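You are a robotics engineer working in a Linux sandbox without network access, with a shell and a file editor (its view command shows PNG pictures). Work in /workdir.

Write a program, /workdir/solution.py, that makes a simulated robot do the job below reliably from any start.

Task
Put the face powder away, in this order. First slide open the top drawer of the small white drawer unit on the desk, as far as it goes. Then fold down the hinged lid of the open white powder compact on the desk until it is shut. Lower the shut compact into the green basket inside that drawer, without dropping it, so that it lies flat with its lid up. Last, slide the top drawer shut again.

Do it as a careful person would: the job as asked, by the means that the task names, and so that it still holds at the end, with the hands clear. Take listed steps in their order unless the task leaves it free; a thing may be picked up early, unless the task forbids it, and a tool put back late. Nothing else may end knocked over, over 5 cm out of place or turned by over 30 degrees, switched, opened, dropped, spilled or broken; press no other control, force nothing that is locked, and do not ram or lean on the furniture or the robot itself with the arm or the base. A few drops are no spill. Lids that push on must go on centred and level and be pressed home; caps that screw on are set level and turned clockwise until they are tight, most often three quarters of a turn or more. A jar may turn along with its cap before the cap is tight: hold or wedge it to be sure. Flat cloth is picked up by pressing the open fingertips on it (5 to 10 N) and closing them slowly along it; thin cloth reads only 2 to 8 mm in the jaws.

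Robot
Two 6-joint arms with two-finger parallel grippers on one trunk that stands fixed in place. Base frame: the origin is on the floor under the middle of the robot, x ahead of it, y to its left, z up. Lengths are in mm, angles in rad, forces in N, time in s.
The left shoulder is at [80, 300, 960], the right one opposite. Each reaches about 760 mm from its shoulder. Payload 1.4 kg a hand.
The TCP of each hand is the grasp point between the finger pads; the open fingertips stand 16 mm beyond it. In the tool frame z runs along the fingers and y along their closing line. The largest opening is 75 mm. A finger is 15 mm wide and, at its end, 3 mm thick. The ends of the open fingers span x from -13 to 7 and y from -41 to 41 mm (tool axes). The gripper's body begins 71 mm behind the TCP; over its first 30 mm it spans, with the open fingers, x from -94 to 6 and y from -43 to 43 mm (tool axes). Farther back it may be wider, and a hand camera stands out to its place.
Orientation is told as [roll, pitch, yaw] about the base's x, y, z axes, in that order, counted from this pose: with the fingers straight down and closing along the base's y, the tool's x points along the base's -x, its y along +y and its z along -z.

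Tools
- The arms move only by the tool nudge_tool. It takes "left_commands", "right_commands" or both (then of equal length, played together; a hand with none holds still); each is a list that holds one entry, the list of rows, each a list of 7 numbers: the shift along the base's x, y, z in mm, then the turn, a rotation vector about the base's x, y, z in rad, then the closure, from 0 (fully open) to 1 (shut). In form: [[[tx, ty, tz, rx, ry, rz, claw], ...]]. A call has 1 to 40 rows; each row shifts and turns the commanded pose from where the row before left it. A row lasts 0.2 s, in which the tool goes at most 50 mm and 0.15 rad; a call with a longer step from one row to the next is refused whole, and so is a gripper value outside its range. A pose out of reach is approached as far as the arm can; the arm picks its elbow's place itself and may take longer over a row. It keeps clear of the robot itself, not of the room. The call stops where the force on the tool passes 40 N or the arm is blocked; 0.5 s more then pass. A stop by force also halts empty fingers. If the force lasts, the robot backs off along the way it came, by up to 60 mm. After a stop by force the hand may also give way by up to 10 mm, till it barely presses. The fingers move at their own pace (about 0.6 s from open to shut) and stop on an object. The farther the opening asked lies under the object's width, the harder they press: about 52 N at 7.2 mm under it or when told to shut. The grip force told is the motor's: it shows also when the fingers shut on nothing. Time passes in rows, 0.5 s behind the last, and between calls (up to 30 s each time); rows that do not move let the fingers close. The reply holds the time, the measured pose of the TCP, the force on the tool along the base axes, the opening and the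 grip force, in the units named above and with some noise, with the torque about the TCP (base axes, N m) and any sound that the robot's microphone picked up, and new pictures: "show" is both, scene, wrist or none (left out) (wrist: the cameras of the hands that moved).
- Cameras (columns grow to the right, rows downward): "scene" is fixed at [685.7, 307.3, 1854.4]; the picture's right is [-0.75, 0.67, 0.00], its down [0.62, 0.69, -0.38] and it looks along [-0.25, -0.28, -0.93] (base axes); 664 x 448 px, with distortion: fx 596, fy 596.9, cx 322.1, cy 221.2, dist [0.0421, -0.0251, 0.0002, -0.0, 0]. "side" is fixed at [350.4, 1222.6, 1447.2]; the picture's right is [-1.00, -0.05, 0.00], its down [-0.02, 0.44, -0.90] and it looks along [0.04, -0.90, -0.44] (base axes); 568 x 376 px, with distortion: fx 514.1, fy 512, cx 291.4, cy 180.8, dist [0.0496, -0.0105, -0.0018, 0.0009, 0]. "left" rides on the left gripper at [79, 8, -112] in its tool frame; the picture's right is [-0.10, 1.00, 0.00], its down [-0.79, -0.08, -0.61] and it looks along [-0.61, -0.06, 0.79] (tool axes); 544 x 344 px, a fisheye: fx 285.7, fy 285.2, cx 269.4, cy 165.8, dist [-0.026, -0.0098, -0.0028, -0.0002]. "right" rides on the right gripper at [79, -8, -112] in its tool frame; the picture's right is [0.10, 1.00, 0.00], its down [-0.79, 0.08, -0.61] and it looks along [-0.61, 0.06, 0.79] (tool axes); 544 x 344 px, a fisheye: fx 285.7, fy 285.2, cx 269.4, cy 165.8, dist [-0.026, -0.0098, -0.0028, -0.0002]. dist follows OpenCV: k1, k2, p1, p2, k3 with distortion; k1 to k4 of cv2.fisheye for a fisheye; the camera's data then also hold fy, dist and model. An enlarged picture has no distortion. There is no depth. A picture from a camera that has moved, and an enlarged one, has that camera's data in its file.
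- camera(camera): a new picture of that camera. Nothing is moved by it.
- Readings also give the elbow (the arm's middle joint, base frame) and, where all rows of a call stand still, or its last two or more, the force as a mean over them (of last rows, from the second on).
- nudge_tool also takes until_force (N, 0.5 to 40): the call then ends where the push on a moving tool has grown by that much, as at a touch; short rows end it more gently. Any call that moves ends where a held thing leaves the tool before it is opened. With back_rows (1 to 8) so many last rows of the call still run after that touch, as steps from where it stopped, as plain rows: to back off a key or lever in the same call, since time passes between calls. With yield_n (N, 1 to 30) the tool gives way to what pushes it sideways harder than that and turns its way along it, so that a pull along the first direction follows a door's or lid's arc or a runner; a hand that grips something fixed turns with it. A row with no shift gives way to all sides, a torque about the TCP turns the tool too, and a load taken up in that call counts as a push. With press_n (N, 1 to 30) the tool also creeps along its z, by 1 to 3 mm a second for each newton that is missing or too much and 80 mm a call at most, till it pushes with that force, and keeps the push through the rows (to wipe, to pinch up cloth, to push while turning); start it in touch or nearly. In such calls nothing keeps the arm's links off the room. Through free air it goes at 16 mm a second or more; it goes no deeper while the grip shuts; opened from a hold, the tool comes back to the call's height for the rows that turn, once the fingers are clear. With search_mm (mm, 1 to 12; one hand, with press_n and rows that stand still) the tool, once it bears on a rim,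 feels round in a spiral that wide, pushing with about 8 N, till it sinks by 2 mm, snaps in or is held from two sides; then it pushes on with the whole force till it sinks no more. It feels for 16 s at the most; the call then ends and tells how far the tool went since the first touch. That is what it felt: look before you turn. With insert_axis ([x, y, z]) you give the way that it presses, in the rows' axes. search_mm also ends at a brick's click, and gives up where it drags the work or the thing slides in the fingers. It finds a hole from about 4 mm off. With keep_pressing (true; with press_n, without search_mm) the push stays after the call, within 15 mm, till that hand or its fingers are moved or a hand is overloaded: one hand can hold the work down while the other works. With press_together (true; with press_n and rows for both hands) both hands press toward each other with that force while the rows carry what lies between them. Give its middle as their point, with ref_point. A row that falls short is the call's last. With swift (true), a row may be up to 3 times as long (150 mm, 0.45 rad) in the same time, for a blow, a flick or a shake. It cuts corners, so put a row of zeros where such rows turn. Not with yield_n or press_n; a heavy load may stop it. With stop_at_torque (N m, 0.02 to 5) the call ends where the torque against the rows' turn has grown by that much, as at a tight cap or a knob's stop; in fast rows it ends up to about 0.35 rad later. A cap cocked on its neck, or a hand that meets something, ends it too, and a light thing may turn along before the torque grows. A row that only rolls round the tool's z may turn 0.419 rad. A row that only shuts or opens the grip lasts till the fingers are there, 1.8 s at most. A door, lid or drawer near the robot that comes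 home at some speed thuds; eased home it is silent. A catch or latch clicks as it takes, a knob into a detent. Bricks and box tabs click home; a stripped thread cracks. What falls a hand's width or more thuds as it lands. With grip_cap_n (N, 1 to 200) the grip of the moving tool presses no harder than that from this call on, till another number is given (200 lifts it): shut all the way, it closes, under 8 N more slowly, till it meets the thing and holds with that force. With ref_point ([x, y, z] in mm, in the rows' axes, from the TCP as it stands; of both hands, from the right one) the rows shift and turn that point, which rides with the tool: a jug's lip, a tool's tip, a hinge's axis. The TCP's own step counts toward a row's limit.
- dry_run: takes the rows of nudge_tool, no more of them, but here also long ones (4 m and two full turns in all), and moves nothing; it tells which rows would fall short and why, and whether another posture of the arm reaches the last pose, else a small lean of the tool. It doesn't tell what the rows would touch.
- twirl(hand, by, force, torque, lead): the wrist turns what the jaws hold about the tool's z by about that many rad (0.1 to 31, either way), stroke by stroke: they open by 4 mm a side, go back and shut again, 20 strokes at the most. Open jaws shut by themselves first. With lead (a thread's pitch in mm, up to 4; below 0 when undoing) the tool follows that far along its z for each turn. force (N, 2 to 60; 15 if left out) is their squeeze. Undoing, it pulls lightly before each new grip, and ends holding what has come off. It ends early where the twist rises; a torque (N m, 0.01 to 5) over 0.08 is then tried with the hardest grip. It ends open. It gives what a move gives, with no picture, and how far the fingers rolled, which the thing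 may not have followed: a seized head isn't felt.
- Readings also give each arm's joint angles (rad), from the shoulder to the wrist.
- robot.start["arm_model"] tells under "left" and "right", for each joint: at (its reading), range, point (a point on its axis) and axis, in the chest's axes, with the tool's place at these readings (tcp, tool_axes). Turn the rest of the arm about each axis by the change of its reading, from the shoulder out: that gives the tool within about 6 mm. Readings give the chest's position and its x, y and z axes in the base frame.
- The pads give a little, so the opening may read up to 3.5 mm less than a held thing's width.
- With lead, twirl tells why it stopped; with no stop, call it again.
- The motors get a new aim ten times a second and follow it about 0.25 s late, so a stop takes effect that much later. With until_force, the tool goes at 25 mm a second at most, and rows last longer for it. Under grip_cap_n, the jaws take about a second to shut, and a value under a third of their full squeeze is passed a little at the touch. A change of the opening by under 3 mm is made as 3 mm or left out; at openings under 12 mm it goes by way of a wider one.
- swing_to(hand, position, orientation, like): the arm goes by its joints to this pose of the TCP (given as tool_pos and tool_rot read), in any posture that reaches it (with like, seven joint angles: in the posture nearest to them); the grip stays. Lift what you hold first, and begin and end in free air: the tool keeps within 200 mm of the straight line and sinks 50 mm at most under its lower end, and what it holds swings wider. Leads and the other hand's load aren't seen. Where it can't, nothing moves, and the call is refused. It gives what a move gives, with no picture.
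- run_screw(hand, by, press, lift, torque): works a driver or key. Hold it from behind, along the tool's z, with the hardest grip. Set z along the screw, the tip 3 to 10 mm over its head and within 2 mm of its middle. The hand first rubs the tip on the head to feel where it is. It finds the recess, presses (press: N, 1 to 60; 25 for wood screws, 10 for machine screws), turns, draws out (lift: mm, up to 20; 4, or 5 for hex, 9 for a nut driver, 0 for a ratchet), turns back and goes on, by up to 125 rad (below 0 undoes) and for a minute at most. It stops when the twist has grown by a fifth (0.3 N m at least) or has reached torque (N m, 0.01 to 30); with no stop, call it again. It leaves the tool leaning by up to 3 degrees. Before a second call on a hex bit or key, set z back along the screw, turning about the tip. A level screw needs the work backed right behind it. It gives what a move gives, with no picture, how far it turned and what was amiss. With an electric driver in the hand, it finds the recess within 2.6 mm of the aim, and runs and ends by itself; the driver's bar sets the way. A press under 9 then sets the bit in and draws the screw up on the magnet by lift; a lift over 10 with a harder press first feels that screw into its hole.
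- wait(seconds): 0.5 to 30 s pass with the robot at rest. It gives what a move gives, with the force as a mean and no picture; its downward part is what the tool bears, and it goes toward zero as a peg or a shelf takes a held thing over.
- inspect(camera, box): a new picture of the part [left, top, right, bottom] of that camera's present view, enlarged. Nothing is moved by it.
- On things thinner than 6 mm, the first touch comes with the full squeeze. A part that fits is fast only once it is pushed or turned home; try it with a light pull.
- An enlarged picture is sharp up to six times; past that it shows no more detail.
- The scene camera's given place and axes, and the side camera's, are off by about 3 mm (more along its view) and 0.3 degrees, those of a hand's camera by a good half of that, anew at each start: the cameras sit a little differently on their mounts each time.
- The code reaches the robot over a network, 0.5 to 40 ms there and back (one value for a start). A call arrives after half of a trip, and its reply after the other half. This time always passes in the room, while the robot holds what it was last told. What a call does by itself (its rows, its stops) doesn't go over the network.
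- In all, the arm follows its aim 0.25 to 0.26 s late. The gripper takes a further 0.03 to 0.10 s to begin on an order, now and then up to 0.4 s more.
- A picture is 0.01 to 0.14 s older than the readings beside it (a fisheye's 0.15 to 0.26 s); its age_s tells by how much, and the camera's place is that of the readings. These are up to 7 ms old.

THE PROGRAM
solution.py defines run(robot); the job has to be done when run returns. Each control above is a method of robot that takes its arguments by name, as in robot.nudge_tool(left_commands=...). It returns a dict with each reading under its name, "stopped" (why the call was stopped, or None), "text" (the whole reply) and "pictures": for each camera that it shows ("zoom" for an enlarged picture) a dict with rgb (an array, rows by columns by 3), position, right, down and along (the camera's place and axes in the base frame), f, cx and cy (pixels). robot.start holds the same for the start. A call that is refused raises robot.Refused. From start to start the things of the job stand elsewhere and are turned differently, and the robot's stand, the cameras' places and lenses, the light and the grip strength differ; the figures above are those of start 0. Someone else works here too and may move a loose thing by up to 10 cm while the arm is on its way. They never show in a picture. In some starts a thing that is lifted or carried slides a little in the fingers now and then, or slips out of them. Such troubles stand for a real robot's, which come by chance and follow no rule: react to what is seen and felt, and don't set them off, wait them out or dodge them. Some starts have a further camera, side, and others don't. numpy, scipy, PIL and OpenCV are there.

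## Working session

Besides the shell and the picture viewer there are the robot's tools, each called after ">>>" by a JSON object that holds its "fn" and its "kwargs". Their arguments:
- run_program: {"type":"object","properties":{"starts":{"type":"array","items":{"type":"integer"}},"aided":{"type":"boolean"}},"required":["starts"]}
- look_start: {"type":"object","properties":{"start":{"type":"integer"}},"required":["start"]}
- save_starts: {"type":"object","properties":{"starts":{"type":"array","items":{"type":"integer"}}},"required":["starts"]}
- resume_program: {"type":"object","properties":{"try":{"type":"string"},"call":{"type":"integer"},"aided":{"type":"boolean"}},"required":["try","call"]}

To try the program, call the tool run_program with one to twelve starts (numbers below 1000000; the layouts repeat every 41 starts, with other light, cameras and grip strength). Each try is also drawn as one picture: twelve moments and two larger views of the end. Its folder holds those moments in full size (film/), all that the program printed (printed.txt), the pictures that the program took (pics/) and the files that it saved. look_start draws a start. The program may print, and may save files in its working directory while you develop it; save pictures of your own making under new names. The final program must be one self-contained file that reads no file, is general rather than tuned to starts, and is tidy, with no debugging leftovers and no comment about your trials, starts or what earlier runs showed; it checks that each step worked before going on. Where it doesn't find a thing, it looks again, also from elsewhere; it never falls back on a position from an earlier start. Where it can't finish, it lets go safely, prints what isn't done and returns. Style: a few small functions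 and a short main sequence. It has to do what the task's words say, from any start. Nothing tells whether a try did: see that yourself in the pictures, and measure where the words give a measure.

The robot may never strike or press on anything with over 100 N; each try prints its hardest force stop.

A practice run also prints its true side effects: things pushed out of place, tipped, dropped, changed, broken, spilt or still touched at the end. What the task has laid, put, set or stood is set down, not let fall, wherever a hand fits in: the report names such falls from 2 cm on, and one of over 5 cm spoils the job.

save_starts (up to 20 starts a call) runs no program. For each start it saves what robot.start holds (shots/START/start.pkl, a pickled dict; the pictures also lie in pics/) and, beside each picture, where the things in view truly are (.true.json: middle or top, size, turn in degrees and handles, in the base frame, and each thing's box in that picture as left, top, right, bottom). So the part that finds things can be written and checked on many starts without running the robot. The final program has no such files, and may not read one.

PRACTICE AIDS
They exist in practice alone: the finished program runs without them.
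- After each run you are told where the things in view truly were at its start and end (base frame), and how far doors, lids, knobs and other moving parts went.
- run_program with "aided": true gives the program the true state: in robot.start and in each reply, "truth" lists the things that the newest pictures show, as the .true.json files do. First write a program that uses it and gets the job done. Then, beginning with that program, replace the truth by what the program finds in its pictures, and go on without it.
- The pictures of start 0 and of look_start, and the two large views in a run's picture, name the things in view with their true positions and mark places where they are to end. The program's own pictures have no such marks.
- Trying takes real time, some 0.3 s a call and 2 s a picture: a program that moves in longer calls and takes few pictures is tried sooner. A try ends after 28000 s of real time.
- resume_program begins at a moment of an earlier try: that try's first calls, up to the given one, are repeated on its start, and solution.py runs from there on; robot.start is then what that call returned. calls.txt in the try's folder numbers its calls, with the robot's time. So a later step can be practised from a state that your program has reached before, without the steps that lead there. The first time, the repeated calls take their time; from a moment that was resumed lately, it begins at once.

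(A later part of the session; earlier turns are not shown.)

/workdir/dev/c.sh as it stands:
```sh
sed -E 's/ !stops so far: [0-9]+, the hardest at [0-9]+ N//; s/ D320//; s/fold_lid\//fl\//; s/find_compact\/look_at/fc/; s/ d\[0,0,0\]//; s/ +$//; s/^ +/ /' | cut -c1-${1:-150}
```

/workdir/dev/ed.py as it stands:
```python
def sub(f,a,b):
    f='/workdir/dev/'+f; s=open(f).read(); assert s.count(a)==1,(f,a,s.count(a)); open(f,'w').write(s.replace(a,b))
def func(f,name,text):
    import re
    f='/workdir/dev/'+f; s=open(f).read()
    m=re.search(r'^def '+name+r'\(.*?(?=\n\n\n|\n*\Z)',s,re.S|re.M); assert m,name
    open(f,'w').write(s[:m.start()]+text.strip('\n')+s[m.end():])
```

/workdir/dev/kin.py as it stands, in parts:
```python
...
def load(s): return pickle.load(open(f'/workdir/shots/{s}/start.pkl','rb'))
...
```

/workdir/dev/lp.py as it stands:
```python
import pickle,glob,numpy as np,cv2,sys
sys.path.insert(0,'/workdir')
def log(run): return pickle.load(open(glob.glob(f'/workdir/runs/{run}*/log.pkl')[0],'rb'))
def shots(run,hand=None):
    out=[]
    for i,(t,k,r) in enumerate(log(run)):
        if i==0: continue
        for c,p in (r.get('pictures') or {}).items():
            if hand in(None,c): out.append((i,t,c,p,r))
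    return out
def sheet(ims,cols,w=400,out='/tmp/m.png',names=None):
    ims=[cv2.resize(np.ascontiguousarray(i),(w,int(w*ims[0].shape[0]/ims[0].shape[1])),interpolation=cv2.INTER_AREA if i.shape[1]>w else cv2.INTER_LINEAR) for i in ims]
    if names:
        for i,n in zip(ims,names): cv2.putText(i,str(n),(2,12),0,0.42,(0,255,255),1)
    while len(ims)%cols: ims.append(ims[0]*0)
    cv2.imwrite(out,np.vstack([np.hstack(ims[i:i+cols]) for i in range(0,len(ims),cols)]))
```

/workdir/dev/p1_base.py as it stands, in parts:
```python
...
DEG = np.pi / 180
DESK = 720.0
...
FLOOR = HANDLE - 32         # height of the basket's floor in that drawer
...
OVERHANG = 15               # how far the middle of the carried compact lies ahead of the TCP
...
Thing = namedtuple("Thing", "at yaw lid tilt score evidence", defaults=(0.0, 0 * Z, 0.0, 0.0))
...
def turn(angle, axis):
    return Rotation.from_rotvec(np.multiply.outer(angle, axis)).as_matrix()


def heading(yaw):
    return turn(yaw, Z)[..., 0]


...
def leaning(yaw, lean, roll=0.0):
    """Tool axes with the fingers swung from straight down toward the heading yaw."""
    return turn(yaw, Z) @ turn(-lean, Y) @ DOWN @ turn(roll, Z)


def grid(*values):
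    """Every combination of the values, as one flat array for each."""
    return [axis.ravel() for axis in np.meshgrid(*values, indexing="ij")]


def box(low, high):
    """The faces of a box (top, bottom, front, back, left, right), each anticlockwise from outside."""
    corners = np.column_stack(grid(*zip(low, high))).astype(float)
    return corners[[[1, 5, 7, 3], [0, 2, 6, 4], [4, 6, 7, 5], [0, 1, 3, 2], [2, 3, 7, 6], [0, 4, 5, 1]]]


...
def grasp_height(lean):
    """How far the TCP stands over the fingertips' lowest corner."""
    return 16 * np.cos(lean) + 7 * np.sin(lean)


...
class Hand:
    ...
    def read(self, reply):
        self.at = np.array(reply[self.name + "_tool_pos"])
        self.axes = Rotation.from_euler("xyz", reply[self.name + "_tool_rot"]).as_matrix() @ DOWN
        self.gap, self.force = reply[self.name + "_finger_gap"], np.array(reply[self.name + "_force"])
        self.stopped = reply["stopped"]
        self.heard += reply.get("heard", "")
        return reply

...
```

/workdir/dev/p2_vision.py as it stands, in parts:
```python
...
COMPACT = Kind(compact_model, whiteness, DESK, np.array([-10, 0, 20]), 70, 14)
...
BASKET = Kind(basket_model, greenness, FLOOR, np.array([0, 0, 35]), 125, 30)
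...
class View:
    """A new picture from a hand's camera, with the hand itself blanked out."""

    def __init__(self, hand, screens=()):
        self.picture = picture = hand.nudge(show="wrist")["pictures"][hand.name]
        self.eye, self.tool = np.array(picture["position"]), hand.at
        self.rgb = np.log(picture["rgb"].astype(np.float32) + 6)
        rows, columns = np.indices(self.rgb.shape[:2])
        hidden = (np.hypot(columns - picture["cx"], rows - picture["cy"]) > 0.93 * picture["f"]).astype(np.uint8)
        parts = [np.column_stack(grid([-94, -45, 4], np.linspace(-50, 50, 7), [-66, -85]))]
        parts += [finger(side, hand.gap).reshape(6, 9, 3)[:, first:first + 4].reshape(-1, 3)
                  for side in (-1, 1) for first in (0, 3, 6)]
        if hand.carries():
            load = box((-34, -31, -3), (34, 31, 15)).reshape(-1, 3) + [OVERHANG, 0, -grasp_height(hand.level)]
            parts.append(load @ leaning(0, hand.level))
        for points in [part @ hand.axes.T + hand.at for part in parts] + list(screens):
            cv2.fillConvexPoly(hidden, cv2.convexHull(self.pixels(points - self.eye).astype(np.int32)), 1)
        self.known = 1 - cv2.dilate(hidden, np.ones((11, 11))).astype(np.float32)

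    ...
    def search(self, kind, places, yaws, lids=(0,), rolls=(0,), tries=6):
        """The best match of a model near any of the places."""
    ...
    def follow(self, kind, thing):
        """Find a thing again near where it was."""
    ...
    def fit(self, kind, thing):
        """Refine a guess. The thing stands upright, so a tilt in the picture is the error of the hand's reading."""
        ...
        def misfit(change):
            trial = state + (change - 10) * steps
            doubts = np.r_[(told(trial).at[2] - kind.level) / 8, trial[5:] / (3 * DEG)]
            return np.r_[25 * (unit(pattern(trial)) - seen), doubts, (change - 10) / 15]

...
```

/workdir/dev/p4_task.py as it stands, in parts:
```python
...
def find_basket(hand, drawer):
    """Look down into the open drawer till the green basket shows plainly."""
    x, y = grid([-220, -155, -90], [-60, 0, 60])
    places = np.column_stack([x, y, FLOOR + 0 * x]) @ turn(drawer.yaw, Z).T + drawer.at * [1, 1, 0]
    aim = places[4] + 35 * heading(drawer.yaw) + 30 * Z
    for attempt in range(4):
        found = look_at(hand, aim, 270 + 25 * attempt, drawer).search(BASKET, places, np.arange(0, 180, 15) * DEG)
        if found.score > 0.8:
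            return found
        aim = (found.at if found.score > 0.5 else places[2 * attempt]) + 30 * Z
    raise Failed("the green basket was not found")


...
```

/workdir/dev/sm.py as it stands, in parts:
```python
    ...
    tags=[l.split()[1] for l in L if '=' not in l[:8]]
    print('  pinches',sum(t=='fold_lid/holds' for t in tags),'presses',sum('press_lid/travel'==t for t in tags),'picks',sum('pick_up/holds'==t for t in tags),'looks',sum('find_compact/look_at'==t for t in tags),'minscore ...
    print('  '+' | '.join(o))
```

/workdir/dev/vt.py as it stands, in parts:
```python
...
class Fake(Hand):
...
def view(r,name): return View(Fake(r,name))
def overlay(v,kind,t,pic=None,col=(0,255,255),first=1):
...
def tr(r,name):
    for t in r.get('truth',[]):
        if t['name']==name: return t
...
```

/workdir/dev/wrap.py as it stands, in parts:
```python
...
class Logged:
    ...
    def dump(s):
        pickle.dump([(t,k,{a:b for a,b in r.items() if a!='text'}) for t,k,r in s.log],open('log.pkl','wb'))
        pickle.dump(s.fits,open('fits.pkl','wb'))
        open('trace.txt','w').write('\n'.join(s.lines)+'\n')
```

```bash
cd /workdir/dev && python3 - <<'E'
from ed import *
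sub('p2_vision.py','''        self.rgb = np.log(picture["rgb"].astype(np.float32) + 6)
        rows, columns = np.indices(self.rgb.shape[:2])
''','''        rgb = np.log(picture["rgb"].astype(np.float32) + 6)
        self.rgb = rgb - np.median(rgb[rgb.sum(2) >= np.percentile(rgb.sum(2), 99)], axis=0)
        rows, columns = np.indices(rgb.shape[:2])
''')
sub('p2_vision.py','''"""A new picture from a hand's camera, with the hand itself blanked out."""''','''"""A new picture from a hand's camera, its brightest part taken as white and the hand itself blanked out."""''')
E
cat > /tmp/e.py <<'E'
import sys; sys.path.insert(0,'/workdir/dev')
from vt import *
x,y=grid(np.arange(-70,71,70),np.arange(-70,71,70))
for n in (45,47,53,55):
    L=log('016_start19'); r=L[n][2]; v=view(r,'left'); c=tr(r,'setting powder compact')
    t=v.search(COMPACT,np.c_[x+480,y+230,0*x+DESK],np.arange(0,360,20)*DEG,np.array([0,45,100])*DEG)
    print(n,t.at,round(t.yaw/DEG),round(t.lid/DEG),round(t.score,2),round(t.evidence))
A=[]
for d in sorted(glob.glob('/workdir/runs/01[4-6]*')):
    run=d.split('/')[-1]; L=pickle.load(open(d+'/log.pkl','rb')); F=pickle.load(open(d+'/fits.pkl','rb'))
    for n,name,t,kn in F:
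        t=Thing(*t)
        if name!='COMPACT' or t.score<0.75: continue
        v=view(L[n][2],'left'); v.known=np.unpackbits(kn)[:v.known.size].reshape(v.known.shape).astype(np.float32)
        K=COMPACT._replace(level=FLOOR) if t.at[2]>850 else COMPACT
        u=v.fit(K,t); A.append((t.at[2]>850,t.score,u.score,norm(u.at-t.at)))
        if u.score<t.score-0.03: print(run,n,L[n][0],round(t.score,2),round(u.score,2))
A=np.array(A,float); np.set_printoptions(precision=3)
for k in(0,1): print(k,(A[:,0]==k).sum(),A[A[:,0]==k].mean(0),np.percentile(A[A[:,0]==k],5,axis=0))
E
python3 /tmp/e.py
```

```text
45 [486.2 241.3 728.4] 58 104 0.94 577
47 [493.5 248.6 725.5] 58 109 0.86 376
53 [488.  235.7 731.2] 57 104 0.94 556
55 [475.8 217.5 721.4] 58 94 0.8 228
014_start11 159 lies_in_basket/look_at 0.93 0.89
014_start5 115 lies_in_basket/look_at 0.95 0.91
014_start8 39 find_compact/look_at 0.85 0.78
016_start20 125 lies_in_basket/look_at 0.88 0.85
016_start20 127 lies_in_basket/look_at 0.88 0.84
016_start21 42 find_compact/look_at 0.87 0.84
016_start21 44 find_compact/look_at 0.95 0.91
016_start23 48 fold_lid/close_in 0.94 0.88
016_start24 52 fold_lid/close_in 0.87 0.84
016_start26 51 fold_lid/close_in 0.95 0.84
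016_start26 54 fold_lid/close_in 0.94 0.81
016_start27 92 find_compact/look_at 0.95 0.92
016_start28 114 lies_in_basket/look_at 0.88 0.84
016_start29 141 lies_in_basket/look_at 0.91 0.87
0 311 [0.    0.956 0.956 1.916] [0.    0.882 0.881 0.086]
1 22 [1.    0.886 0.878 2.945] [1.    0.836 0.828 0.452]
```

```bash
cd /workdir && cat > /tmp/b.py <<'E'
import sys; sys.path.insert(0,'/workdir/dev')
from vt import *
rows=[]
for d in sorted(glob.glob('/workdir/runs/01[4-6]*')):
    run=d.split('/')[-1]; L=pickle.load(open(d+'/log.pkl','rb')); F=pickle.load(open(d+'/fits.pkl','rb'))
    low=[i for i,(t,k,r) in enumerate(L) if t=='lay_down/lower']
    if not low: continue
    r=L[low[2]][2]; h=Fake(r,'left'); c=tr(r,'setting powder compact'); r0=L[low[0]-1][2]; b=tr(r0,'green basket')
    pk=[r for t,k,r in L if t=='pick_up/holds'][-1]; hp=Fake(pk,'left')
    lean=np.arccos(-hp.axes[2,2]); felt=hp.at[2]-grasp_height(lean)
    inhand=h.at+h.axes@(np.array([OVERHANG,0,4-grasp_height(lean)])@leaning(0,lean))
    off=(inhand-c['centre'])*[1,1,0]; target=np.array(b['centre'])*[1,1,0]+off+(felt+204)*Z
    o=f"{run[2:]:10} off{off[:2].round()} felt{felt-720:4.0f}"
    for n,name,t,kn in F:
        if name!='BASKET': continue
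        t=Thing(*t); kind=L[n][0][-5:]+('c' if L[n][2]['left_finger_gap']<65 and 'look' in L[n][0] else '')
        rows.append((run,n,kind,t,kn,target,b['yaw']*DEG,felt,L[n][2]))
        o+=f" | {kind} {(t.at-target).round().astype(int).tolist()} {t.score:.2f}".replace(', ',',')
    print(o)
    bs=[(i,np.array(tr(L[i][2],'green basket')['centre'][:2])) for i in low if tr(L[i][2],'green basket')]
    mv=[(i-low[0],(q-p).tolist()) for (_,p),(i,q) in zip(bs,bs[1:]) if norm(q-p)>2]
    if mv: print('      moved at',mv,'of',len(low))
pickle.dump([(a,b,c,tuple(t),*e) for a,b,c,t,*e in rows],open('/tmp/brows.pkl','wb'))
E
python3 /tmp/b.py
```

```text
4_start11  off[5. 5.] felt  -6 | ok_at [-13,-9,-7] 0.89 | hover [-40,7,42] 0.71 | ok_atc [3,-10,-3] 0.94 | hover [14,-15,-7] 1.00
      moved at [(7, [1.0, -2.0]), (9, [0.0, 4.0]), (10, [-2.0, 2.0])] of 13
4_start5   off[  5. -12.] felt   5 | ok_at [-13,8,6] 0.96 | hover [-3,6,0] 0.93
4_start7   off[3. 1.] felt   8 | ok_at [-7,-5,7] 0.87 | hover [-3,0,1] 0.69 | ok_atc [-15,-10,2] 0.89 | hover [-6,0,1] 0.75
      moved at [(3, [-4.0, -1.0]), (4, [-8.0, -2.0]), (7, [-4.0, -2.0]), (8, [-4.0, 0.0])] of 13
4_start8   off[11.  7.] felt  -8 | ok_at [-13,-15,5] 0.94 | hover [-7,-1,-2] 0.90
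      moved at [(8, [2.0, -2.0]), (9, [-2.0, 3.0]), (11, [-5.0, 3.0])] of 15
5_start12  off[-0. -5.] felt  -2 | ok_at [-3,2,5] 0.93 | hover [0,2,4] 0.97
      moved at [(5, [3.0, 2.0])] of 10
5_start13  off[-1. -4.] felt  -1 | ok_at [-12,-10,11] 0.89 | hover [-3,0,3] 0.90
      moved at [(3, [4.0, -2.0]), (6, [-2.0, -1.0])] of 11
5_start14  off[ 1. -6.] felt  -1 | ok_at [-10,-10,8] 0.89 | hover [-2,9,0] 0.90
      moved at [(4, [2.0, -1.0])] of 12
5_start15  off[-0.  6.] felt  -5 | ok_at [-2,-10,-3] 0.88 | hover [0,0,-2] 0.97
      moved at [(6, [1.0, 2.0])] of 11
5_start16  off[ 1. -1.] felt  -4 | ok_at [-7,12,2] 0.92 | hover [-2,3,-4] 0.84
5_start17  off[-3. -8.] felt   4 | ok_at [-15,-2,10] 0.86 | hover [21,2,19] 0.81 | ok_atc [-10,11,10] 0.92 | hover [27,5,16] 0.81
6_start18  off[2. 3.] felt  -4 | ok_at [5,-11,-5] 0.93 | hover [0,1,-7] 0.95
6_start20  off[ 7. -8.] felt   8 | ok_at [-16,-2,15] 0.91 | hover [19,-11,42] 0.73 | ok_atc [-18,7,12] 0.93 | hover [4,17,47] 0.60
6_start21  off[ 4. -6.] felt  -1 | ok_at [-11,8,3] 0.93 | hover [-5,4,1] 0.95
      moved at [(6, [2.0, 3.0])] of 11
6_start22  off[3. 1.] felt  -3 | ok_at [-16,-6,9] 0.93 | hover [-5,-6,0] 0.93
      moved at [(7, [-2.0, -4.0])] of 12
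6_start23  off[ 4. -4.] felt  -6 | ok_at [-2,14,3] 0.92 | hover [-5,2,0] 0.85 | ok_atc [-2,12,3] 0.92 | hover [-4,6,1] 0.85
6_start24  off[ 2. -3.] felt  -1 | ok_at [-6,-6,9] 0.89 | hover [-4,6,2] 0.95
6_start25  off[ 0. -3.] felt  -1 | ok_at [-16,6,3] 0.87 | hover [-1,-3,4] 0.94
      moved at [(4, [2.0, -2.0])] of 10
6_start26  off[ 6. -7.] felt  -0 | ok_at [-10,16,-11] 0.88 | hover [2,-7,0] 0.87 | ok_atc [4,22,-23] 0.84 | hover [6,-6,-1] 0.91
      moved at [(7, [2.0, -1.0]), (8, [2.0, -1.0]), (10, [-7.0, 1.0])] of 12
6_start27  off[  2. -10.] felt   2 | ok_at [-5,8,4] 0.86 | hover [2,-3,1] 0.86 | ok_atc [-3,23,7] 0.88 | hover [4,0,2] 0.90
6_start28  off[-0. -4.] felt   0 | ok_at [-8,0,3] 0.89 | hover [0,3,3] 0.95
6_start29  off[2. 0.] felt  -0 | ok_at [-11,-7,4] 0.92 | hover [-6,2,-2] 0.92
      moved at [(3, [-4.0, 4.0]), (4, [3.0, -2.0]), (5, [-2.0, -1.0])] of 10
```

```bash
cd /workdir && cat > /tmp/b2.py <<'E'
import sys; sys.path.insert(0,'/workdir/dev')
import re, p2_vision
from vt import *
src=open('/workdir/dev/p2_vision.py').read()
rows=pickle.load(open('/tmp/brows.pkl','rb'))
def variant(sig,tsig=3):
    ns={}; exec(src.replace('kind.level) / 8','kind.level) / %g'%sig).replace('/ (3 * DEG)]','/ (%g * DEG)]'%tsig),ns); return ns
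V=[variant(8),variant(2),variant(1,1.5)]
prev=None
for run,n,kind,t,kn,target,yaw,felt,r in rows:
    t=Thing(*t); o=f'{run[2:]:10} {kind:6} {str((t.at-target).round().astype(int).tolist()):14} {t.score:.2f}'
    for ns in V:
        v=ns['View'](Fake(r,'left')); v.known=np.unpackbits(kn)[:v.known.size].reshape(v.known.shape).astype(np.float32)
        K=ns['BASKET']._replace(level=felt+204)
        if kind=='hover': u=v.follow(K,prev._replace(at=np.r_[prev.at[:2],felt+204],tilt=0*Z))
        else: u=v.fit(K,t)
        o+=f' | {str((u.at-target).round().astype(int).tolist()):14} {u.score:.2f} e{u.evidence:4.0f}'
    if kind!='hover': prev=t
    if kind=='hover' or 'c' in kind: print(o.replace(', ',','))
E
python3 /tmp/b2.py
```

```text
4_start11  hover  [-40,7,42]   0.71 | [-37,3,36]   0.71 e 107 | [-13,-21,3]  0.62 e  99 | [21,-25,1]   0.51 e  49
4_start11  ok_atc [3,-10,-3]   0.94 | [3,-7,-4]    0.94 e1450 | [5,-7,-1]    0.94 e1441 | [4,-5,-1]    0.94 e1394
4_start11  hover  [14,-15,-7]  1.00 | [8,-7,-7]    1.00 e 161 | [9,-13,-3]   0.99 e 151 | [11,-13,-3]  0.97 e 150
4_start5   hover  [-3,6,0]     0.93 | [-4,7,1]     0.90 e 883 | [-4,7,0]     0.90 e 879 | [-3,6,1]     0.89 e 845
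4_start7   hover  [-3,0,1]     0.69 | [-2,-1,1]    0.69 e 146 | [27,-53,1]   0.60 e 172 | [34,-71,1]   0.61 e 181
4_start7   ok_atc [-15,-10,2]  0.89 | [-15,-10,3]  0.89 e1148 | [-17,-10,1]  0.89 e1145 | [-15,-10,1]  0.88 e1108
4_start7   hover  [-6,0,1]     0.75 | [-6,-1,1]    0.75 e 208 | [-6,-1,0]    0.75 e 213 | [-3,-2,1]    0.73 e 184
4_start8   hover  [-7,-1,-2]   0.90 | [-6,-1,-2]   0.89 e 668 | [-6,-2,-2]   0.89 e 665 | [-6,-2,-1]   0.89 e 663
5_start12  hover  [0,2,4]      0.97 | [0,2,4]      0.96 e1467 | [-1,2,3]     0.96 e1465 | [-1,3,1]     0.96 e1458
5_start13  hover  [-3,0,3]     0.90 | [-2,0,3]     0.91 e 520 | [-3,0,3]     0.91 e 518 | [-4,0,2]     0.90 e 507
5_start14  hover  [-2,9,0]     0.90 | [-2,9,0]     0.90 e 431 | [-1,9,0]     0.90 e 432 | [-2,7,0]     0.90 e 422
5_start15  hover  [0,0,-2]     0.97 | [-2,4,-1]    0.98 e 275 | [-2,5,-1]    0.98 e 270 | [-2,3,-1]    0.98 e 266
5_start16  hover  [-2,3,-4]    0.84 | [-2,3,-4]    0.84 e 247 | [-1,1,-1]    0.83 e 241 | [-1,1,-1]    0.84 e 241
5_start17  hover  [21,2,19]    0.81 | [22,2,20]    0.81 e 636 | [20,2,8]     0.79 e 580 | [27,-4,2]    0.78 e 535
5_start17  ok_atc [-10,11,10]  0.92 | [-6,13,11]   0.93 e1349 | [-7,12,7]    0.91 e1277 | [-5,10,3]    0.89 e1177
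5_start17  hover  [27,5,16]    0.81 | [28,4,16]    0.82 e 640 | [25,5,7]     0.80 e 610 | [26,1,2]     0.78 e 550
6_start18  hover  [0,1,-7]     0.95 | [1,1,-8]     0.95 e 422 | [2,0,-6]     0.94 e 403 | [2,0,-5]     0.92 e 361
6_start20  hover  [19,-11,42]  0.73 | [13,4,56]    0.73 e 487 | [5,16,3]     0.54 e 174 | [36,-35,3]   0.62 e 300
6_start20  ok_atc [-18,7,12]   0.93 | [-18,6,12]   0.92 e1202 | [-28,6,4]    0.91 e1148 | [-25,3,2]    0.88 e1058
6_start20  hover  [4,17,47]    0.60 | [13,6,53]    0.75 e 566 | [-2,20,2]    0.60 e 263 | [31,-27,3]   0.64 e 321
6_start21  hover  [-5,4,1]     0.95 | [-5,3,0]     0.95 e1433 | [-5,3,0]     0.95 e1435 | [-4,3,0]     0.95 e1429
6_start22  hover  [-5,-6,0]    0.93 | [-5,-6,-1]   0.94 e 405 | [-4,-7,0]    0.94 e 403 | [-5,-6,0]    0.94 e 418
6_start23  hover  [-5,2,0]     0.85 | [-5,2,0]     0.85 e 200 | [-5,3,0]     0.85 e 195 | [-5,3,0]     0.84 e 195
6_start23  ok_atc [-2,12,3]    0.92 | [-2,13,3]    0.91 e1364 | [-7,11,1]    0.91 e1354 | [-6,11,0]    0.91 e1353
6_start23  hover  [-4,6,1]     0.85 | [-5,6,-1]    0.82 e 203 | [-6,11,0]    0.83 e 193 | [-5,8,0]     0.83 e 193
6_start24  hover  [-4,6,2]     0.95 | [-3,10,3]    0.94 e 502 | [-4,2,1]     0.93 e 502 | [-4,0,1]     0.93 e 499
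6_start25  hover  [-1,-3,4]    0.94 | [-1,-3,3]    0.94 e 372 | [-2,0,2]     0.94 e 372 | [-2,1,1]     0.94 e 367
6_start26  hover  [2,-7,0]     0.87 | [-12,9,-3]   0.85 e 187 | [1,-8,0]     0.87 e 194 | [2,-8,0]     0.86 e 193
6_start26  ok_atc [4,22,-23]   0.84 | [7,26,-20]   0.82 e 859 | [10,33,0]    0.82 e 837 | [7,15,0]     0.80 e 771
6_start26  hover  [6,-6,-1]    0.91 | [4,5,-4]     0.90 e 204 | [5,5,-2]     0.90 e 210 | [7,-7,0]     0.92 e 231
6_start27  hover  [2,-3,1]     0.86 | [3,-5,1]     0.87 e 263 | [2,-5,1]     0.87 e 264 | [2,-2,1]     0.86 e 254
6_start27  ok_atc [-3,23,7]    0.88 | [-3,23,8]    0.88 e1109 | [-2,23,4]    0.87 e1076 | [-3,17,1]    0.85 e 982
6_start27  hover  [4,0,2]      0.90 | [5,0,2]      0.90 e 339 | [5,1,1]      0.90 e 338 | [5,1,1]      0.90 e 335
6_start28  hover  [0,3,3]      0.95 | [0,3,3]      0.94 e1317 | [0,3,2]      0.94 e1327 | [-1,3,1]     0.94 e1306
6_start29  hover  [-6,2,-2]    0.92 | [-5,1,-2]    0.92 e 405 | [-5,1,-2]    0.92 e 404 | [-4,0,0]     0.92 e 401
```

```bash
cd /workdir && cat > /tmp/b3.py <<'E'
import sys; sys.path.insert(0,'/workdir/dev')
from vt import *
rows=pickle.load(open('/tmp/brows.pkl','rb'))
ims=[];nm=[];seen=set()
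for run,n,kind,t,kn,target,yaw,felt,r in rows:
    if kind!='hover' or run in seen or run not in('015_start17','016_start20','014_start7','016_start26','014_start11','016_start23'): continue
    seen.add(run); v=view(r,'left'); v.known=np.unpackbits(kn)[:v.known.size].reshape(v.known.shape).astype(np.float32)
    im=overlay(v,BASKET,Thing(*t)); g=BASKET.feature(*cv2.split(v.rgb)); g=cv2.resize(np.dstack([g/0.3*255]*3).astype(np.uint8),None,fx=2,fy=2)
    ims+=[im[:420,150:950],g[:420,150:950]]; nm+=[run,'']
sheet(ims,4,450,names=nm)
E
python3 /tmp/b3.py
```

```text
(no output)
```

View /tmp/m.png

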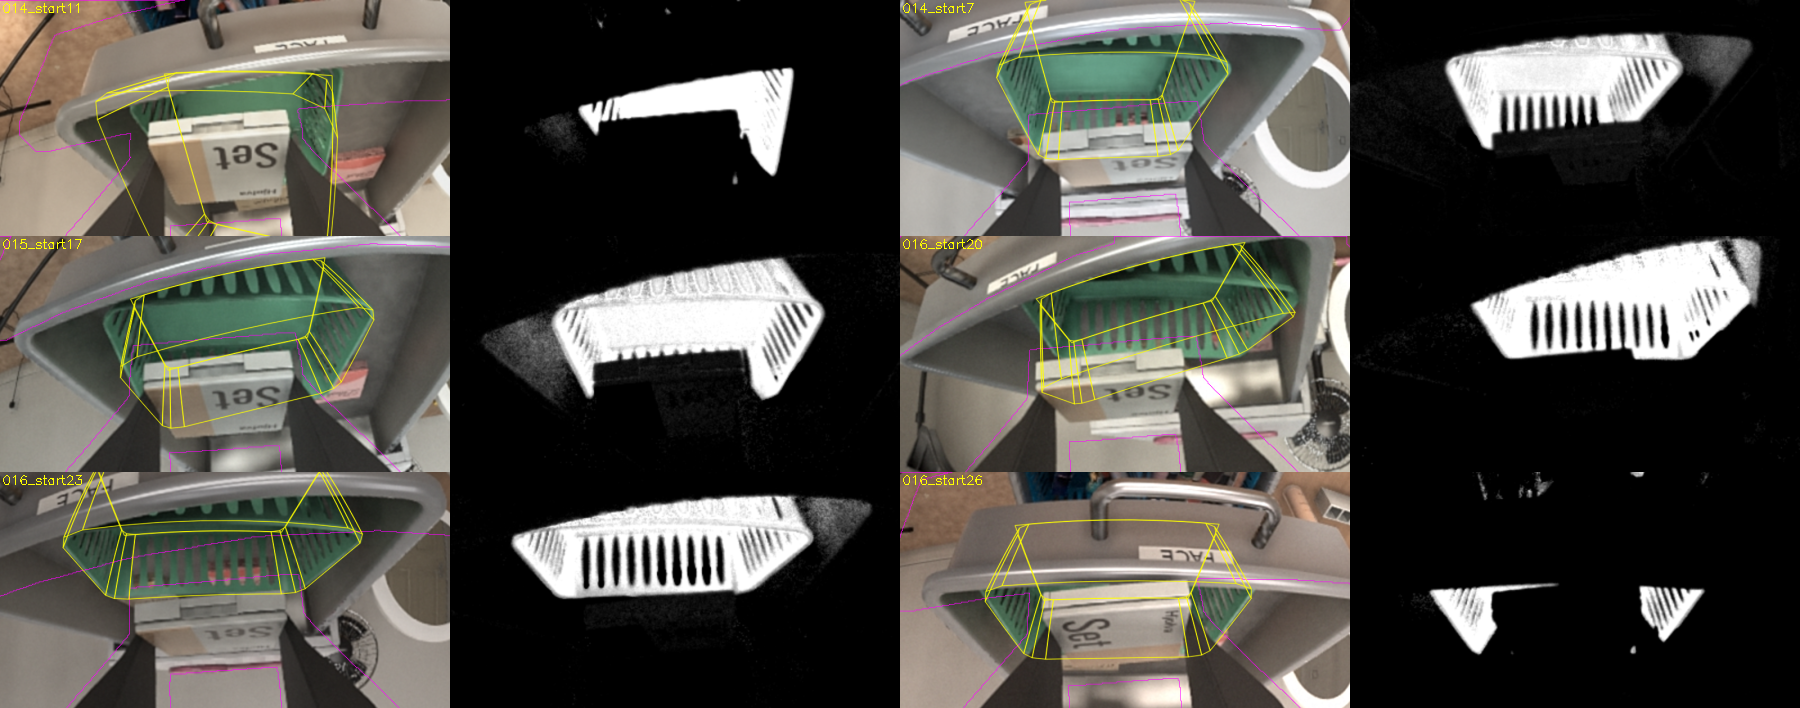

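```bash
cd /workdir && cat > /tmp/b4.py <<'E'
import sys; sys.path.insert(0,'/workdir/dev')
from vt import *
rows=pickle.load(open('/tmp/brows.pkl','rb'))
def front_wall(drawer,top):
    return [box((-36, y, top - 76), (-20, y + 50, top)).reshape(-1, 3) @ turn(drawer.yaw, Z).T + drawer.at * [1, 1, 0] for y in range(-150, 150, 50)]
prev=None; D={}
for run,n,kind,t,kn,target,yaw,felt,r in rows:
    t=Thing(*t)
    if kind!='hover': prev=t; continue
    if run not in D:
        L=log(run); e=[r for tg,k,r in L if tg=='open_drawer/slide'][-2]; D[run]=Thing(np.array(e['right_tool_pos'])-8*heading(135*DEG),135*DEG)
    o=f'{run[2:]:10}'
    for rise in (52,64,76,88):
        h=Fake(r,'left'); pk=[q for tg,k,q in log(run) if tg=='pick_up/holds'][-1]; h.level=np.arccos(-Fake(pk,'left').axes[2,2])
        v=View(h,front_wall(D[run],felt+204+rise))
        u=v.fit(BASKET._replace(level=felt+204),prev._replace(at=np.r_[prev.at[:2],felt+204],tilt=0*Z))
        o+=f' | {str((u.at-target).round().astype(int).tolist()):13} {u.score:.2f} e{u.evidence:4.0f}'
    print(o.replace(', ',','))
E
python3 /tmp/b4.py
```

```text
4_start11  | [-4,5,-7]   0.97 e 294 | [-2,-4,-5]  0.99 e 233 | [-532,11,-918] 0.00 e   0 | [-532,11,-918] 0.00 e   0
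4_start11  | [0,1,-6]    0.97 e 325 | [7,-8,-6]   0.99 e 246 | [-532,11,-918] 0.00 e   0 | [-532,11,-918] 0.00 e   0
4_start5   | [-4,7,1]    0.92 e1434 | [-4,7,0]    0.89 e 706 | [-3,10,0]   0.88 e 403 | [-6,16,-2]  0.93 e 387
4_start7   | [1,0,2]     0.56 e  73 | [-4,-7,4]   0.86 e 299 | [-13,-2,4]  0.86 e 179 | [-632,-59,-932] 0.00 e   0
4_start7   | [-1,-1,2]   0.58 e  82 | [-2,-4,2]   0.88 e 331 | [-15,16,2]  0.91 e 220 | [-632,-59,-932] 0.00 e   0
4_start8   | [-6,-1,-2]  0.89 e 660 | [-6,-1,-2]  0.89 e 660 | [-6,-1,-2]  0.89 e 660 | [-6,-1,-2]  0.89 e 660
5_start12  | [0,2,4]     0.96 e1706 | [0,2,4]     0.96 e1568 | [0,1,4]     0.96 e1132 | [-1,2,3]    0.95 e 635
5_start13  | [0,-1,4]    0.89 e 582 | [-2,0,4]    0.91 e 531 | [-4,-1,3]   0.91 e 443 | [-7,2,2]    0.92 e 342
5_start14  | [-2,10,0]   0.82 e 362 | [4,10,4]    0.90 e 451 | [0,9,0]     0.90 e 335 | [2,-5,0]    0.90 e 187
5_start15  | [-2,0,-1]   0.93 e 338 | [-4,2,-2]   0.96 e 321 | [5,-9,-2]   0.98 e 195 | [-540,22,-919] 0.00 e   0
5_start16  | [6,-2,5]    0.72 e 213 | [1,1,0]     0.83 e 287 | [-2,-1,3]   0.87 e 204 | [-588,-28,-920] 0.00 e   0
5_start17  | [16,3,12]   0.83 e 936 | [2,2,7]     0.75 e 279 | [-2,3,5]    0.92 e 479 | [-6,2,5]    0.93 e 376
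5_start17  | [26,4,14]   0.85 e 970 | [4,4,8]     0.75 e 267 | [1,6,6]     0.93 e 481 | [-15,7,9]   0.92 e 343
6_start18  | [1,1,-7]    0.95 e 636 | [0,1,-8]    0.95 e 494 | [0,2,-8]    0.96 e 370 | [3,-4,-9]   0.98 e 269
6_start20  | [5,2,7]     0.51 e  64 | [6,3,8]     0.53 e  65 | [5,4,8]     0.81 e 327 | [11,6,-3]   0.36 e   7
6_start20  | [6,-1,14]   0.56 e 139 | [8,-4,19]   0.58 e 112 | [2,7,8]     0.82 e 291 | [-17,17,0]  0.88 e 253
6_start21  | [-5,3,0]    0.95 e1639 | [-5,3,0]    0.95 e1531 | [-4,3,0]    0.95 e 818 | [-3,3,0]    0.96 e 556
6_start22  | [-3,-11,0]  0.60 e  89 | [-4,-6,0]   0.90 e 367 | [-16,1,-2]  0.95 e 358 | [-12,-4,-1] 0.99 e 294
6_start23  | [-6,0,-1]   0.76 e 243 | [6,-4,3]    0.81 e 215 | [-7,8,-1]   0.86 e 167 | [-626,-60,-918] 0.00 e   0
6_start23  | [-5,4,-2]   0.82 e 336 | [-4,4,-2]   0.82 e 249 | [-5,8,0]    0.85 e 173 | [-626,-60,-918] 0.00 e   0
6_start24  | [-4,0,1]    0.82 e 351 | [-2,10,4]   0.93 e 512 | [-4,13,4]   0.94 e 469 | [-17,15,2]  0.96 e 399
6_start25  | [-2,2,1]    0.92 e 444 | [-1,-2,3]   0.94 e 388 | [-18,7,1]   0.94 e 265 | [-550,0,-923] 0.00 e   0
6_start26  | [-2,9,0]    0.55 e  48 | [1,-10,1]   0.84 e 204 | [-557,42,-924] 0.00 e   0 | [-557,42,-924] 0.00 e   0
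6_start26  | [1,13,-4]   0.55 e  46 | [2,6,-4]    0.86 e 183 | [-557,42,-924] 0.00 e   0 | [-557,42,-924] 0.00 e   0
6_start27  | [-52,19,5]  0.42 e  14 | [-3,-4,1]   0.86 e 234 | [11,-7,2]   0.89 e 160 | [-553,45,-926] 0.00 e   0
6_start27  | [-44,35,5]  0.43 e  16 | [-3,8,1]    0.90 e 276 | [2,2,1]     0.94 e 238 | [-553,45,-926] 0.00 e   0
6_start28  | [0,3,3]     0.95 e1650 | [0,3,3]     0.94 e1412 | [0,3,2]     0.94 e 712 | [-1,3,1]    0.95 e 523
6_start29  | [-5,1,-2]   0.70 e 187 | [-5,1,-2]   0.92 e 426 | [-6,-4,-2]  0.92 e 289 | [-28,19,0]  0.92 e 112
```

```bash
cd /workdir && for s in 23 27 29; do echo == $s; grep -B3 -A32 -m1 'press_lid/travel' runs/016_start$s/trace.txt | sh dev/c.sh 115 | grep -v -E 'look_at/travel'; done; tail -12 runs/016_start27/trace.txt | sh dev/c.sh 100
```

```text
== 23
 71 fc t127 p[476,256,932] F[-3,1,0] g75   C[421,284,724] y157 t0 L28 B[622,64] y-60
 = search COMPACT [421,281,716] y154 L29 tilt[1.7 0.4] s0.96 e559
 72 press_lid/travel t134 d[-63,30,-122] p[417,287,813] F[1,0,1] g75
 73 press_lid/close_in t135 d[-4,-1,-3] p[414,285,810] F[0,1,2] g75
 74 press_lid/close_in t135 p[414,285,810] F[0,1,2] g75   C[421,284,724] y157 t0 L28 B[622,64] y-60
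 = follow COMPACT [421,282,717] y154 L28 tilt[1.2 2. ] s0.98 e695
 75 press_lid t137 d[-3,2,-26] p[408,286,784] F[4,0,2] g19
 76 press_lid t139 d[-3,4,-37] p[407,288,748] F[0,0,1] g0
 77 press_lid t140 d[0,0,-6] p[407,288,742] F[1,0,2] g0
 78 press_lid t141 d[0,0,-6] p[408,288,736] F[0,0,2] g0
 79 press_lid t142 d[0,0,-6] p[408,288,735] F[-1,0,6] g0
 80 press_lid t143 d[0,0,-6] p[408,288,735] F[-4,0,10] g0
 81 press_lid t144 d[0,0,-6] p[408,288,734] F[-4,-1,14] g0
 82 press_lid t145 d[0,0,-6] p[408,288,734] F[-5,0,19] g0
 83 press_lid t146 d[0,0,-6] p[408,288,734] F[-8,-1,25] g0
 84 press_lid t147 d[0,0,-6] p[408,288,734] F[-8,0,29] g0
 85 press_lid t148 d[0,0,-6] p[407,288,732] F[-8,-1,33] g0
 86 press_lid t149 d[2,-2,100] p[403,288,784] F[0,1,-4] g0
 87 press_lid t150 p[404,288,786] F[0,0,-1] g75
 88 press_lid t151 p[404,288,786] F[0,0,-2] g75   C[357,238,724] y162 t0 L28 B[622,64] y-60
 = follow COMPACT [447,280,731] y172 L14 tilt[  0.1 -13. ] s0.27 e2
 90 fc t154 p[381,296,896] F[-1,1,-3] g75   C[357,238,724] y162 t0 L28 B[622,64] y-60
 = search COMPACT [357,238,718] y159 L27 tilt[0.8 3.1] s0.98 e558
 92 fc t159 p[328,250,880] F[4,-1,1] g75   C[357,238,724] y162 t0 L28 B[622,64] y-60
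 = search COMPACT [357,237,719] y159 L28 tilt[0.7 2.2] s0.98 e610
 93 press_lid/travel t161 d[19,-9,-67] p[351,240,817] F[3,-1,2] g75
 94 press_lid/close_in t162 d[-3,1,-4] p[342,242,810] F[-5,1,1] g75
 95 press_lid/close_in t162 d[5,-1,3] p[348,241,813] F[-5,1,1] g75
 96 press_lid/close_in t163 p[348,241,813] F[-4,0,2] g75   C[357,238,724] y162 t0 L28 B[622,64] y-60
 = follow COMPACT [357,238,718] y160 L27 tilt[1.1 2.4] s0.98 e681
 97 press_lid t164 d[-2,1,-29] p[350,240,786] F[3,0,1] g51
 98 press_lid t165 d[-3,2,-2] p[344,241,782] F[2,0,0] g11
 99 press_lid t166 d[2,1,2] p[344,242,782] F[0,-1,0] g0
== 27
 72 fc t120 p[449,221,921] F[-2,0,-2] g75   C[387,211,724] y-148 t0 L15 B[551,-35] y-45
 = search COMPACT [401,198,717] y-149 L10 tilt[3.2 1.9] s0.98 e503
 73 press_lid/travel t127 d[-56,-28,-109] p[395,192,820] F[0,-1,2] g75
 74 press_lid/close_in t128 d[-3,0,-8] p[388,195,808] F[-4,2,-1] g75
 75 press_lid/close_in t129 d[4,-2,4] p[395,190,813] F[-4,2,0] g75
 76 press_lid/close_in t129 d[-2,2,-1] p[394,191,812] F[0,0,0] g75
 77 press_lid/close_in t130 p[394,192,812] F[-2,1,1] g75   C[387,211,724] y-148 t0 L15 B[551,-35] y-45
 = follow COMPACT [393,210,716] y-149 L14 tilt[ 0.8 -0.4] s0.96 e529
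 78 press_lid t131 d[-13,11,-41] p[380,202,773] F[1,-1,2] g50
 79 press_lid t133 d[-3,-1,-28] p[378,201,744] F[-1,0,1] g0
 80 press_lid t134 d[0,0,-6] p[377,202,738] F[-1,1,2] g0
 81 press_lid t135 d[0,0,-6] p[377,202,737] F[-3,0,6] g0
 82 press_lid t136 d[0,0,-6] p[377,202,737] F[-5,2,11] g0
 83 press_lid t136 d[0,0,-6] p[377,202,736] F[-5,2,16] g0
 84 press_lid t137 d[0,0,-6] p[378,202,736] F[-6,2,19] g0
 85 press_lid t138 d[0,0,-6] p[377,202,735] F[-6,2,23] g0
 86 press_lid t139 d[0,0,-6] p[378,202,735] F[-7,1,28] g0
 87 press_lid t140 d[0,0,-6] p[378,202,734] F[-6,1,33] g0
 88 press_lid t142 d[0,1,97] p[369,205,784] F[1,0,-5] g0
 89 press_lid t143 p[369,204,784] F[0,1,-3] g75
 90 press_lid t143 p[369,204,784] F[0,1,-2] g75   C[311,200,724] y-149 t0 L15 B[551,-35] y-45
 = follow COMPACT [415,222,736] y-161 L7 tilt[-5.4 13.6] s0.32 e6
 92 fc t146 p[369,173,901] F[0,0,-2] g75   C[311,200,724] y-149 t0 L15 B[551,-35] y-45
 = search COMPACT [311,240,712] y27 L1 tilt[-4.7  0.6] s0.95 e332
 94 fc t150 p[290,214,872] F[5,-1,1] g75   C[311,200,724] y-149 t0 L15 B[551,-35] y-45
 = search COMPACT [322,199,714] y-151 L11 tilt[0.9 1.3] s0.95 e499
 95 press_lid/travel t153 d[23,-21,-65] p[315,192,811] F[-2,2,1] g75
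 96 press_lid/close_in t154 d[-2,2,-4] p[310,196,805] F[-3,3,0] g75
 97 press_lid/close_in t154 d[4,-2,3] p[313,194,807] F[-4,2,1] g75
 98 press_lid/close_in t155 p[313,193,807] F[-2,2,1] g75   C[311,200,724] y-149 t0 L15 B[551,-35] y-45
 = follow COMPACT [317,200,716] y-151 L13 tilt[0.4 0.2] s0.95 e507
 99 press_lid t156 d[-9,-1,-37] p[309,191,773] F[2,0,1] g33
100 press_lid t157 d[-5,2,-4] p[305,193,769] F[0,0,0] g0
== 29
 73 fc t126 p[455,224,922] F[-2,0,-1] g75   C[420,214,724] y-150 t0 L31 B[600,-61] y48
 = search COMPACT [422,215,719] y-150 L30 tilt[-0.7  1. ] s0.97 e505
 74 press_lid/travel t133 d[-41,-14,-110] p[417,210,821] F[-2,-1,0] g75
 75 press_lid/close_in t133 d[-3,0,-8] p[414,210,813] F[2,-1,3] g75
 76 press_lid/close_in t134 p[414,210,813] F[1,0,2] g75   C[420,214,724] y-150 t0 L31 B[600,-61] y48
 = follow COMPACT [421,214,719] y-149 L30 tilt[-1.3  0.3] s0.97 e663
 77 press_lid t136 d[-2,-2,-25] p[412,209,787] F[-1,1,2] g28
 78 press_lid t138 d[-6,-4,-39] p[406,205,750] F[0,1,2] g0
 79 press_lid t139 d[0,0,-6] p[407,204,744] F[1,1,2] g0
 80 press_lid t140 d[0,0,-6] p[407,205,738] F[0,1,1] g0
 81 press_lid t141 d[0,0,-6] p[407,205,736] F[0,0,6] g0
 82 press_lid t142 d[0,0,-6] p[407,204,736] F[-1,1,10] g0
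 83 press_lid t142 d[0,0,-6] p[407,204,736] F[-6,2,14] g0
 84 press_lid t143 d[0,0,-6] p[407,204,735] F[-7,2,18] g0
 85 press_lid t144 d[0,0,-6] p[407,204,735] F[-7,3,21] g0
 86 press_lid t145 d[0,0,-6] p[407,205,734] F[-7,3,26] g0
 87 press_lid t146 d[0,0,-6] p[407,204,734] F[-8,2,29] g0
 88 press_lid t147 d[0,0,-6] p[406,205,732] F[-8,2,33] g0
 89 press_lid t149 d[0,0,103] p[400,206,782] F[0,-1,-3] g0
 90 press_lid t150 p[401,206,783] F[2,0,-2] g75
 91 press_lid t151 p[400,206,783] F[1,0,-2] g75   C[407,150,724] y-145 t0 L31 B[600,-61] y48
 = follow COMPACT [477,173,675] y-143 L9 tilt[-5.9 14.2] s0.70 e144
 93 fc t154 p[394,188,901] F[0,1,-2] g75   C[407,150,724] y-145 t0 L31 B[600,-61] y48
 = search COMPACT [412,153,720] y-145 L29 tilt[-2.5  1.8] s0.97 e546
 95 fc t158 p[388,130,885] F[-4,2,0] g75   C[407,150,724] y-145 t0 L31 B[600,-61] y48
 = search COMPACT [407,150,721] y-145 L30 tilt[-2.1  0.2] s0.97 e593
 96 press_lid/travel t160 d[10,14,-70] p[404,138,819] F[-2,2,2] g75
 97 press_lid/close_in t161 d[-5,6,-4] p[396,142,812] F[2,-2,1] g75
 98 press_lid/close_in t162 d[2,1,4] p[395,147,811] F[-2,0,-1] g75
 99 press_lid/close_in t162 d[3,-3,4] p[398,145,813] F[-2,1,-1] g75
100 press_lid/close_in t163 p[398,145,813] F[-2,1,-1] g75   C[407,150,724] y-145 t0 L31 B[600,-61] y48
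 = follow COMPACT [409,150,720] y-145 L30 tilt[-1.8  0.4] s0.96 e650
101 press_lid t165 d[2,-2,-24] p[404,141,795] F[2,-2,0] g27
157 shut_drawer/slide t244 d[42,-43,0] p[716,-142,957] F[-13,-2,0] g8
158 shut_drawer/slide t247 d[3,-4,1] p[720,-146,957] F[-15,-3,1] g8
159 shut_drawer/slide t249 d[4,-3,0] p[724,-150,957] F[-13,-2,1] g8
160 shut_drawer/slide t251 d[3,-4,0] p[727,-153,957] F[-13,-2,0] g8
161 shut_drawer/slide t253 d[4,-3,0] p[732,-158,957] F[-12,-2,1] g8
162 shut_drawer/slide t255 d[3,-4,0] p[734,-160,957] F[-12,-1,0] g8
163 shut_drawer/slide t257 d[3,-4,0] p[737,-163,957] F[-12,-2,1] g8
164 shut_drawer/slide t259 d[3,-4,0] p[738,-164,957] F[-22,-2,2] g8
165 shut_drawer/slide t261 d[4,-3,0] p[737,-164,957] F[0,0,0] g8 !stopped in row 8 (right hand): the
166 shut_drawer/slide t262 p[737,-163,957] F[-3,0,0] g8
167 shut_drawer/slide t263 p[737,-163,957] F[-3,0,2] g50
168 shut_drawer t265 d[-76,79,0] p[662,-84,946] F[4,0,0] g50
```

```bash
cd /workdir && cat > /tmp/j.py <<'E'
import sys; sys.path.insert(0,'/workdir/dev')
from vt import *
for d in sorted(sum([glob.glob(f'/workdir/runs/{a}*') for a in sys.argv[1:]],[])):
    run=d.split('/')[-1]; L=pickle.load(open(d+'/log.pkl','rb')); last={}
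    for i,(t,k,r) in enumerate(L):
        h=Fake(r,'left')
        for name in('setting powder compact','green basket'):
            c=tr(r,name)
            if not c: continue
            p=np.array(c['centre']); dr=tr(r,'face drawer')
            if name in last and norm(p-last[name][1])>18 and h.claw_ok if False else name in last and norm(p-last[name][1])>18 and not('slide' in t or t=='fold_lid' or 'hover' in t or 'lower' in t or t=='pick_up' or (name[0]=='s' and h.gap<62 and h.gap>55) or norm(p-last[name][1])>315 and norm(p-last[name][1])<325):
                print(run,name[:7],last[name][0],'->',i,t,'d',(p-last[name][1]).round(),'hand dist before',round(norm(last[name][2]-last[name][1])),'after',round(norm(h.at-last[name][1])),'clock',round(r['clock']))
            last[name]=(i,p,h.at)
E
python3 /tmp/j.py 012 013 014 015 016
```

```text
012_start2 setting 43 -> 44 holds/grip d [38.  4.  2.] hand dist before 66 after 67 clock 74
013_start10 setting 39 -> 40 fold_lid/close_in d [-20.  56.   0.] hand dist before 108 after 65 clock 76
013_start11 setting 106 -> 107 press_lid d [-45.   1.   0.] hand dist before 70 after 25 clock 170
013_start11 setting 126 -> 127 press_lid d [-49.   1.   0.] hand dist before 67 after 22 clock 195
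013_start5 setting 48 -> 49 fold_lid/close_in d [ 21. -24.   0.] hand dist before 109 after 67 clock 89
013_start5 setting 99 -> 100 press_lid d [-32. -10.   0.] hand dist before 70 after 34 clock 161
013_start7 green b 7 -> 8 open_drawer/take_handle d [-23. -61.   0.] hand dist before 862 after 862 clock 14
013_start7 green b 8 -> 9 take_handle/grip d [-12. -30.   0.] hand dist before 895 after 895 clock 15
013_start8 green b 187 -> 188 look_at/travel d [-27. -15.   0.] hand dist before 70 after 99 clock 298
014_start11 setting 40 -> 41 fold_lid/close_in d [-12.  28.   0.] hand dist before 108 after 53 clock 83
014_start5 setting 65 -> 66 look_at/travel d [ 12.  -4. -17.] hand dist before 61 after 210 clock 115
014_start7 setting 53 -> 54 holds/grip d [ -8. -19.   1.] hand dist before 73 after 74 clock 106
015_start12 green b 7 -> 8 open_drawer/take_handle d [-35. -68.   0.] hand dist before 806 after 806 clock 15
015_start16 green b 7 -> 8 open_drawer/take_handle d [24. 44.  0.] hand dist before 886 after 886 clock 14
015_start17 green b 7 -> 8 open_drawer/take_handle d [-30. -38.   0.] hand dist before 859 after 859 clock 14
016_start18 setting 46 -> 47 fold_lid/close_in d [25. 16.  0.] hand dist before 104 after 63 clock 95
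016_start23 setting 50 -> 51 holds/grip d [26.  2.  0.] hand dist before 59 after 60 clock 108
016_start23 setting 74 -> 75 press_lid d [-64. -46.   0.] hand dist before 86 after 61 clock 137
016_start25 setting 48 -> 49 holds/grip d [  8. -26.   2.] hand dist before 67 after 69 clock 98
016_start26 setting 75 -> 76 look_at/travel d [ 11.   6. -17.] hand dist before 52 after 192 clock 134
016_start27 setting 70 -> 71 look_at/travel d [  9.   8. -17.] hand dist before 59 after 194 clock 120
016_start27 setting 77 -> 78 press_lid d [-70. -11.   0.] hand dist before 90 after 50 clock 131
016_start28 green b 7 -> 8 open_drawer/take_handle d [59.  1.  0.] hand dist before 870 after 870 clock 15
016_start29 setting 76 -> 77 press_lid d [-13. -64.   0.] hand dist before 89 after 64 clock 136
```

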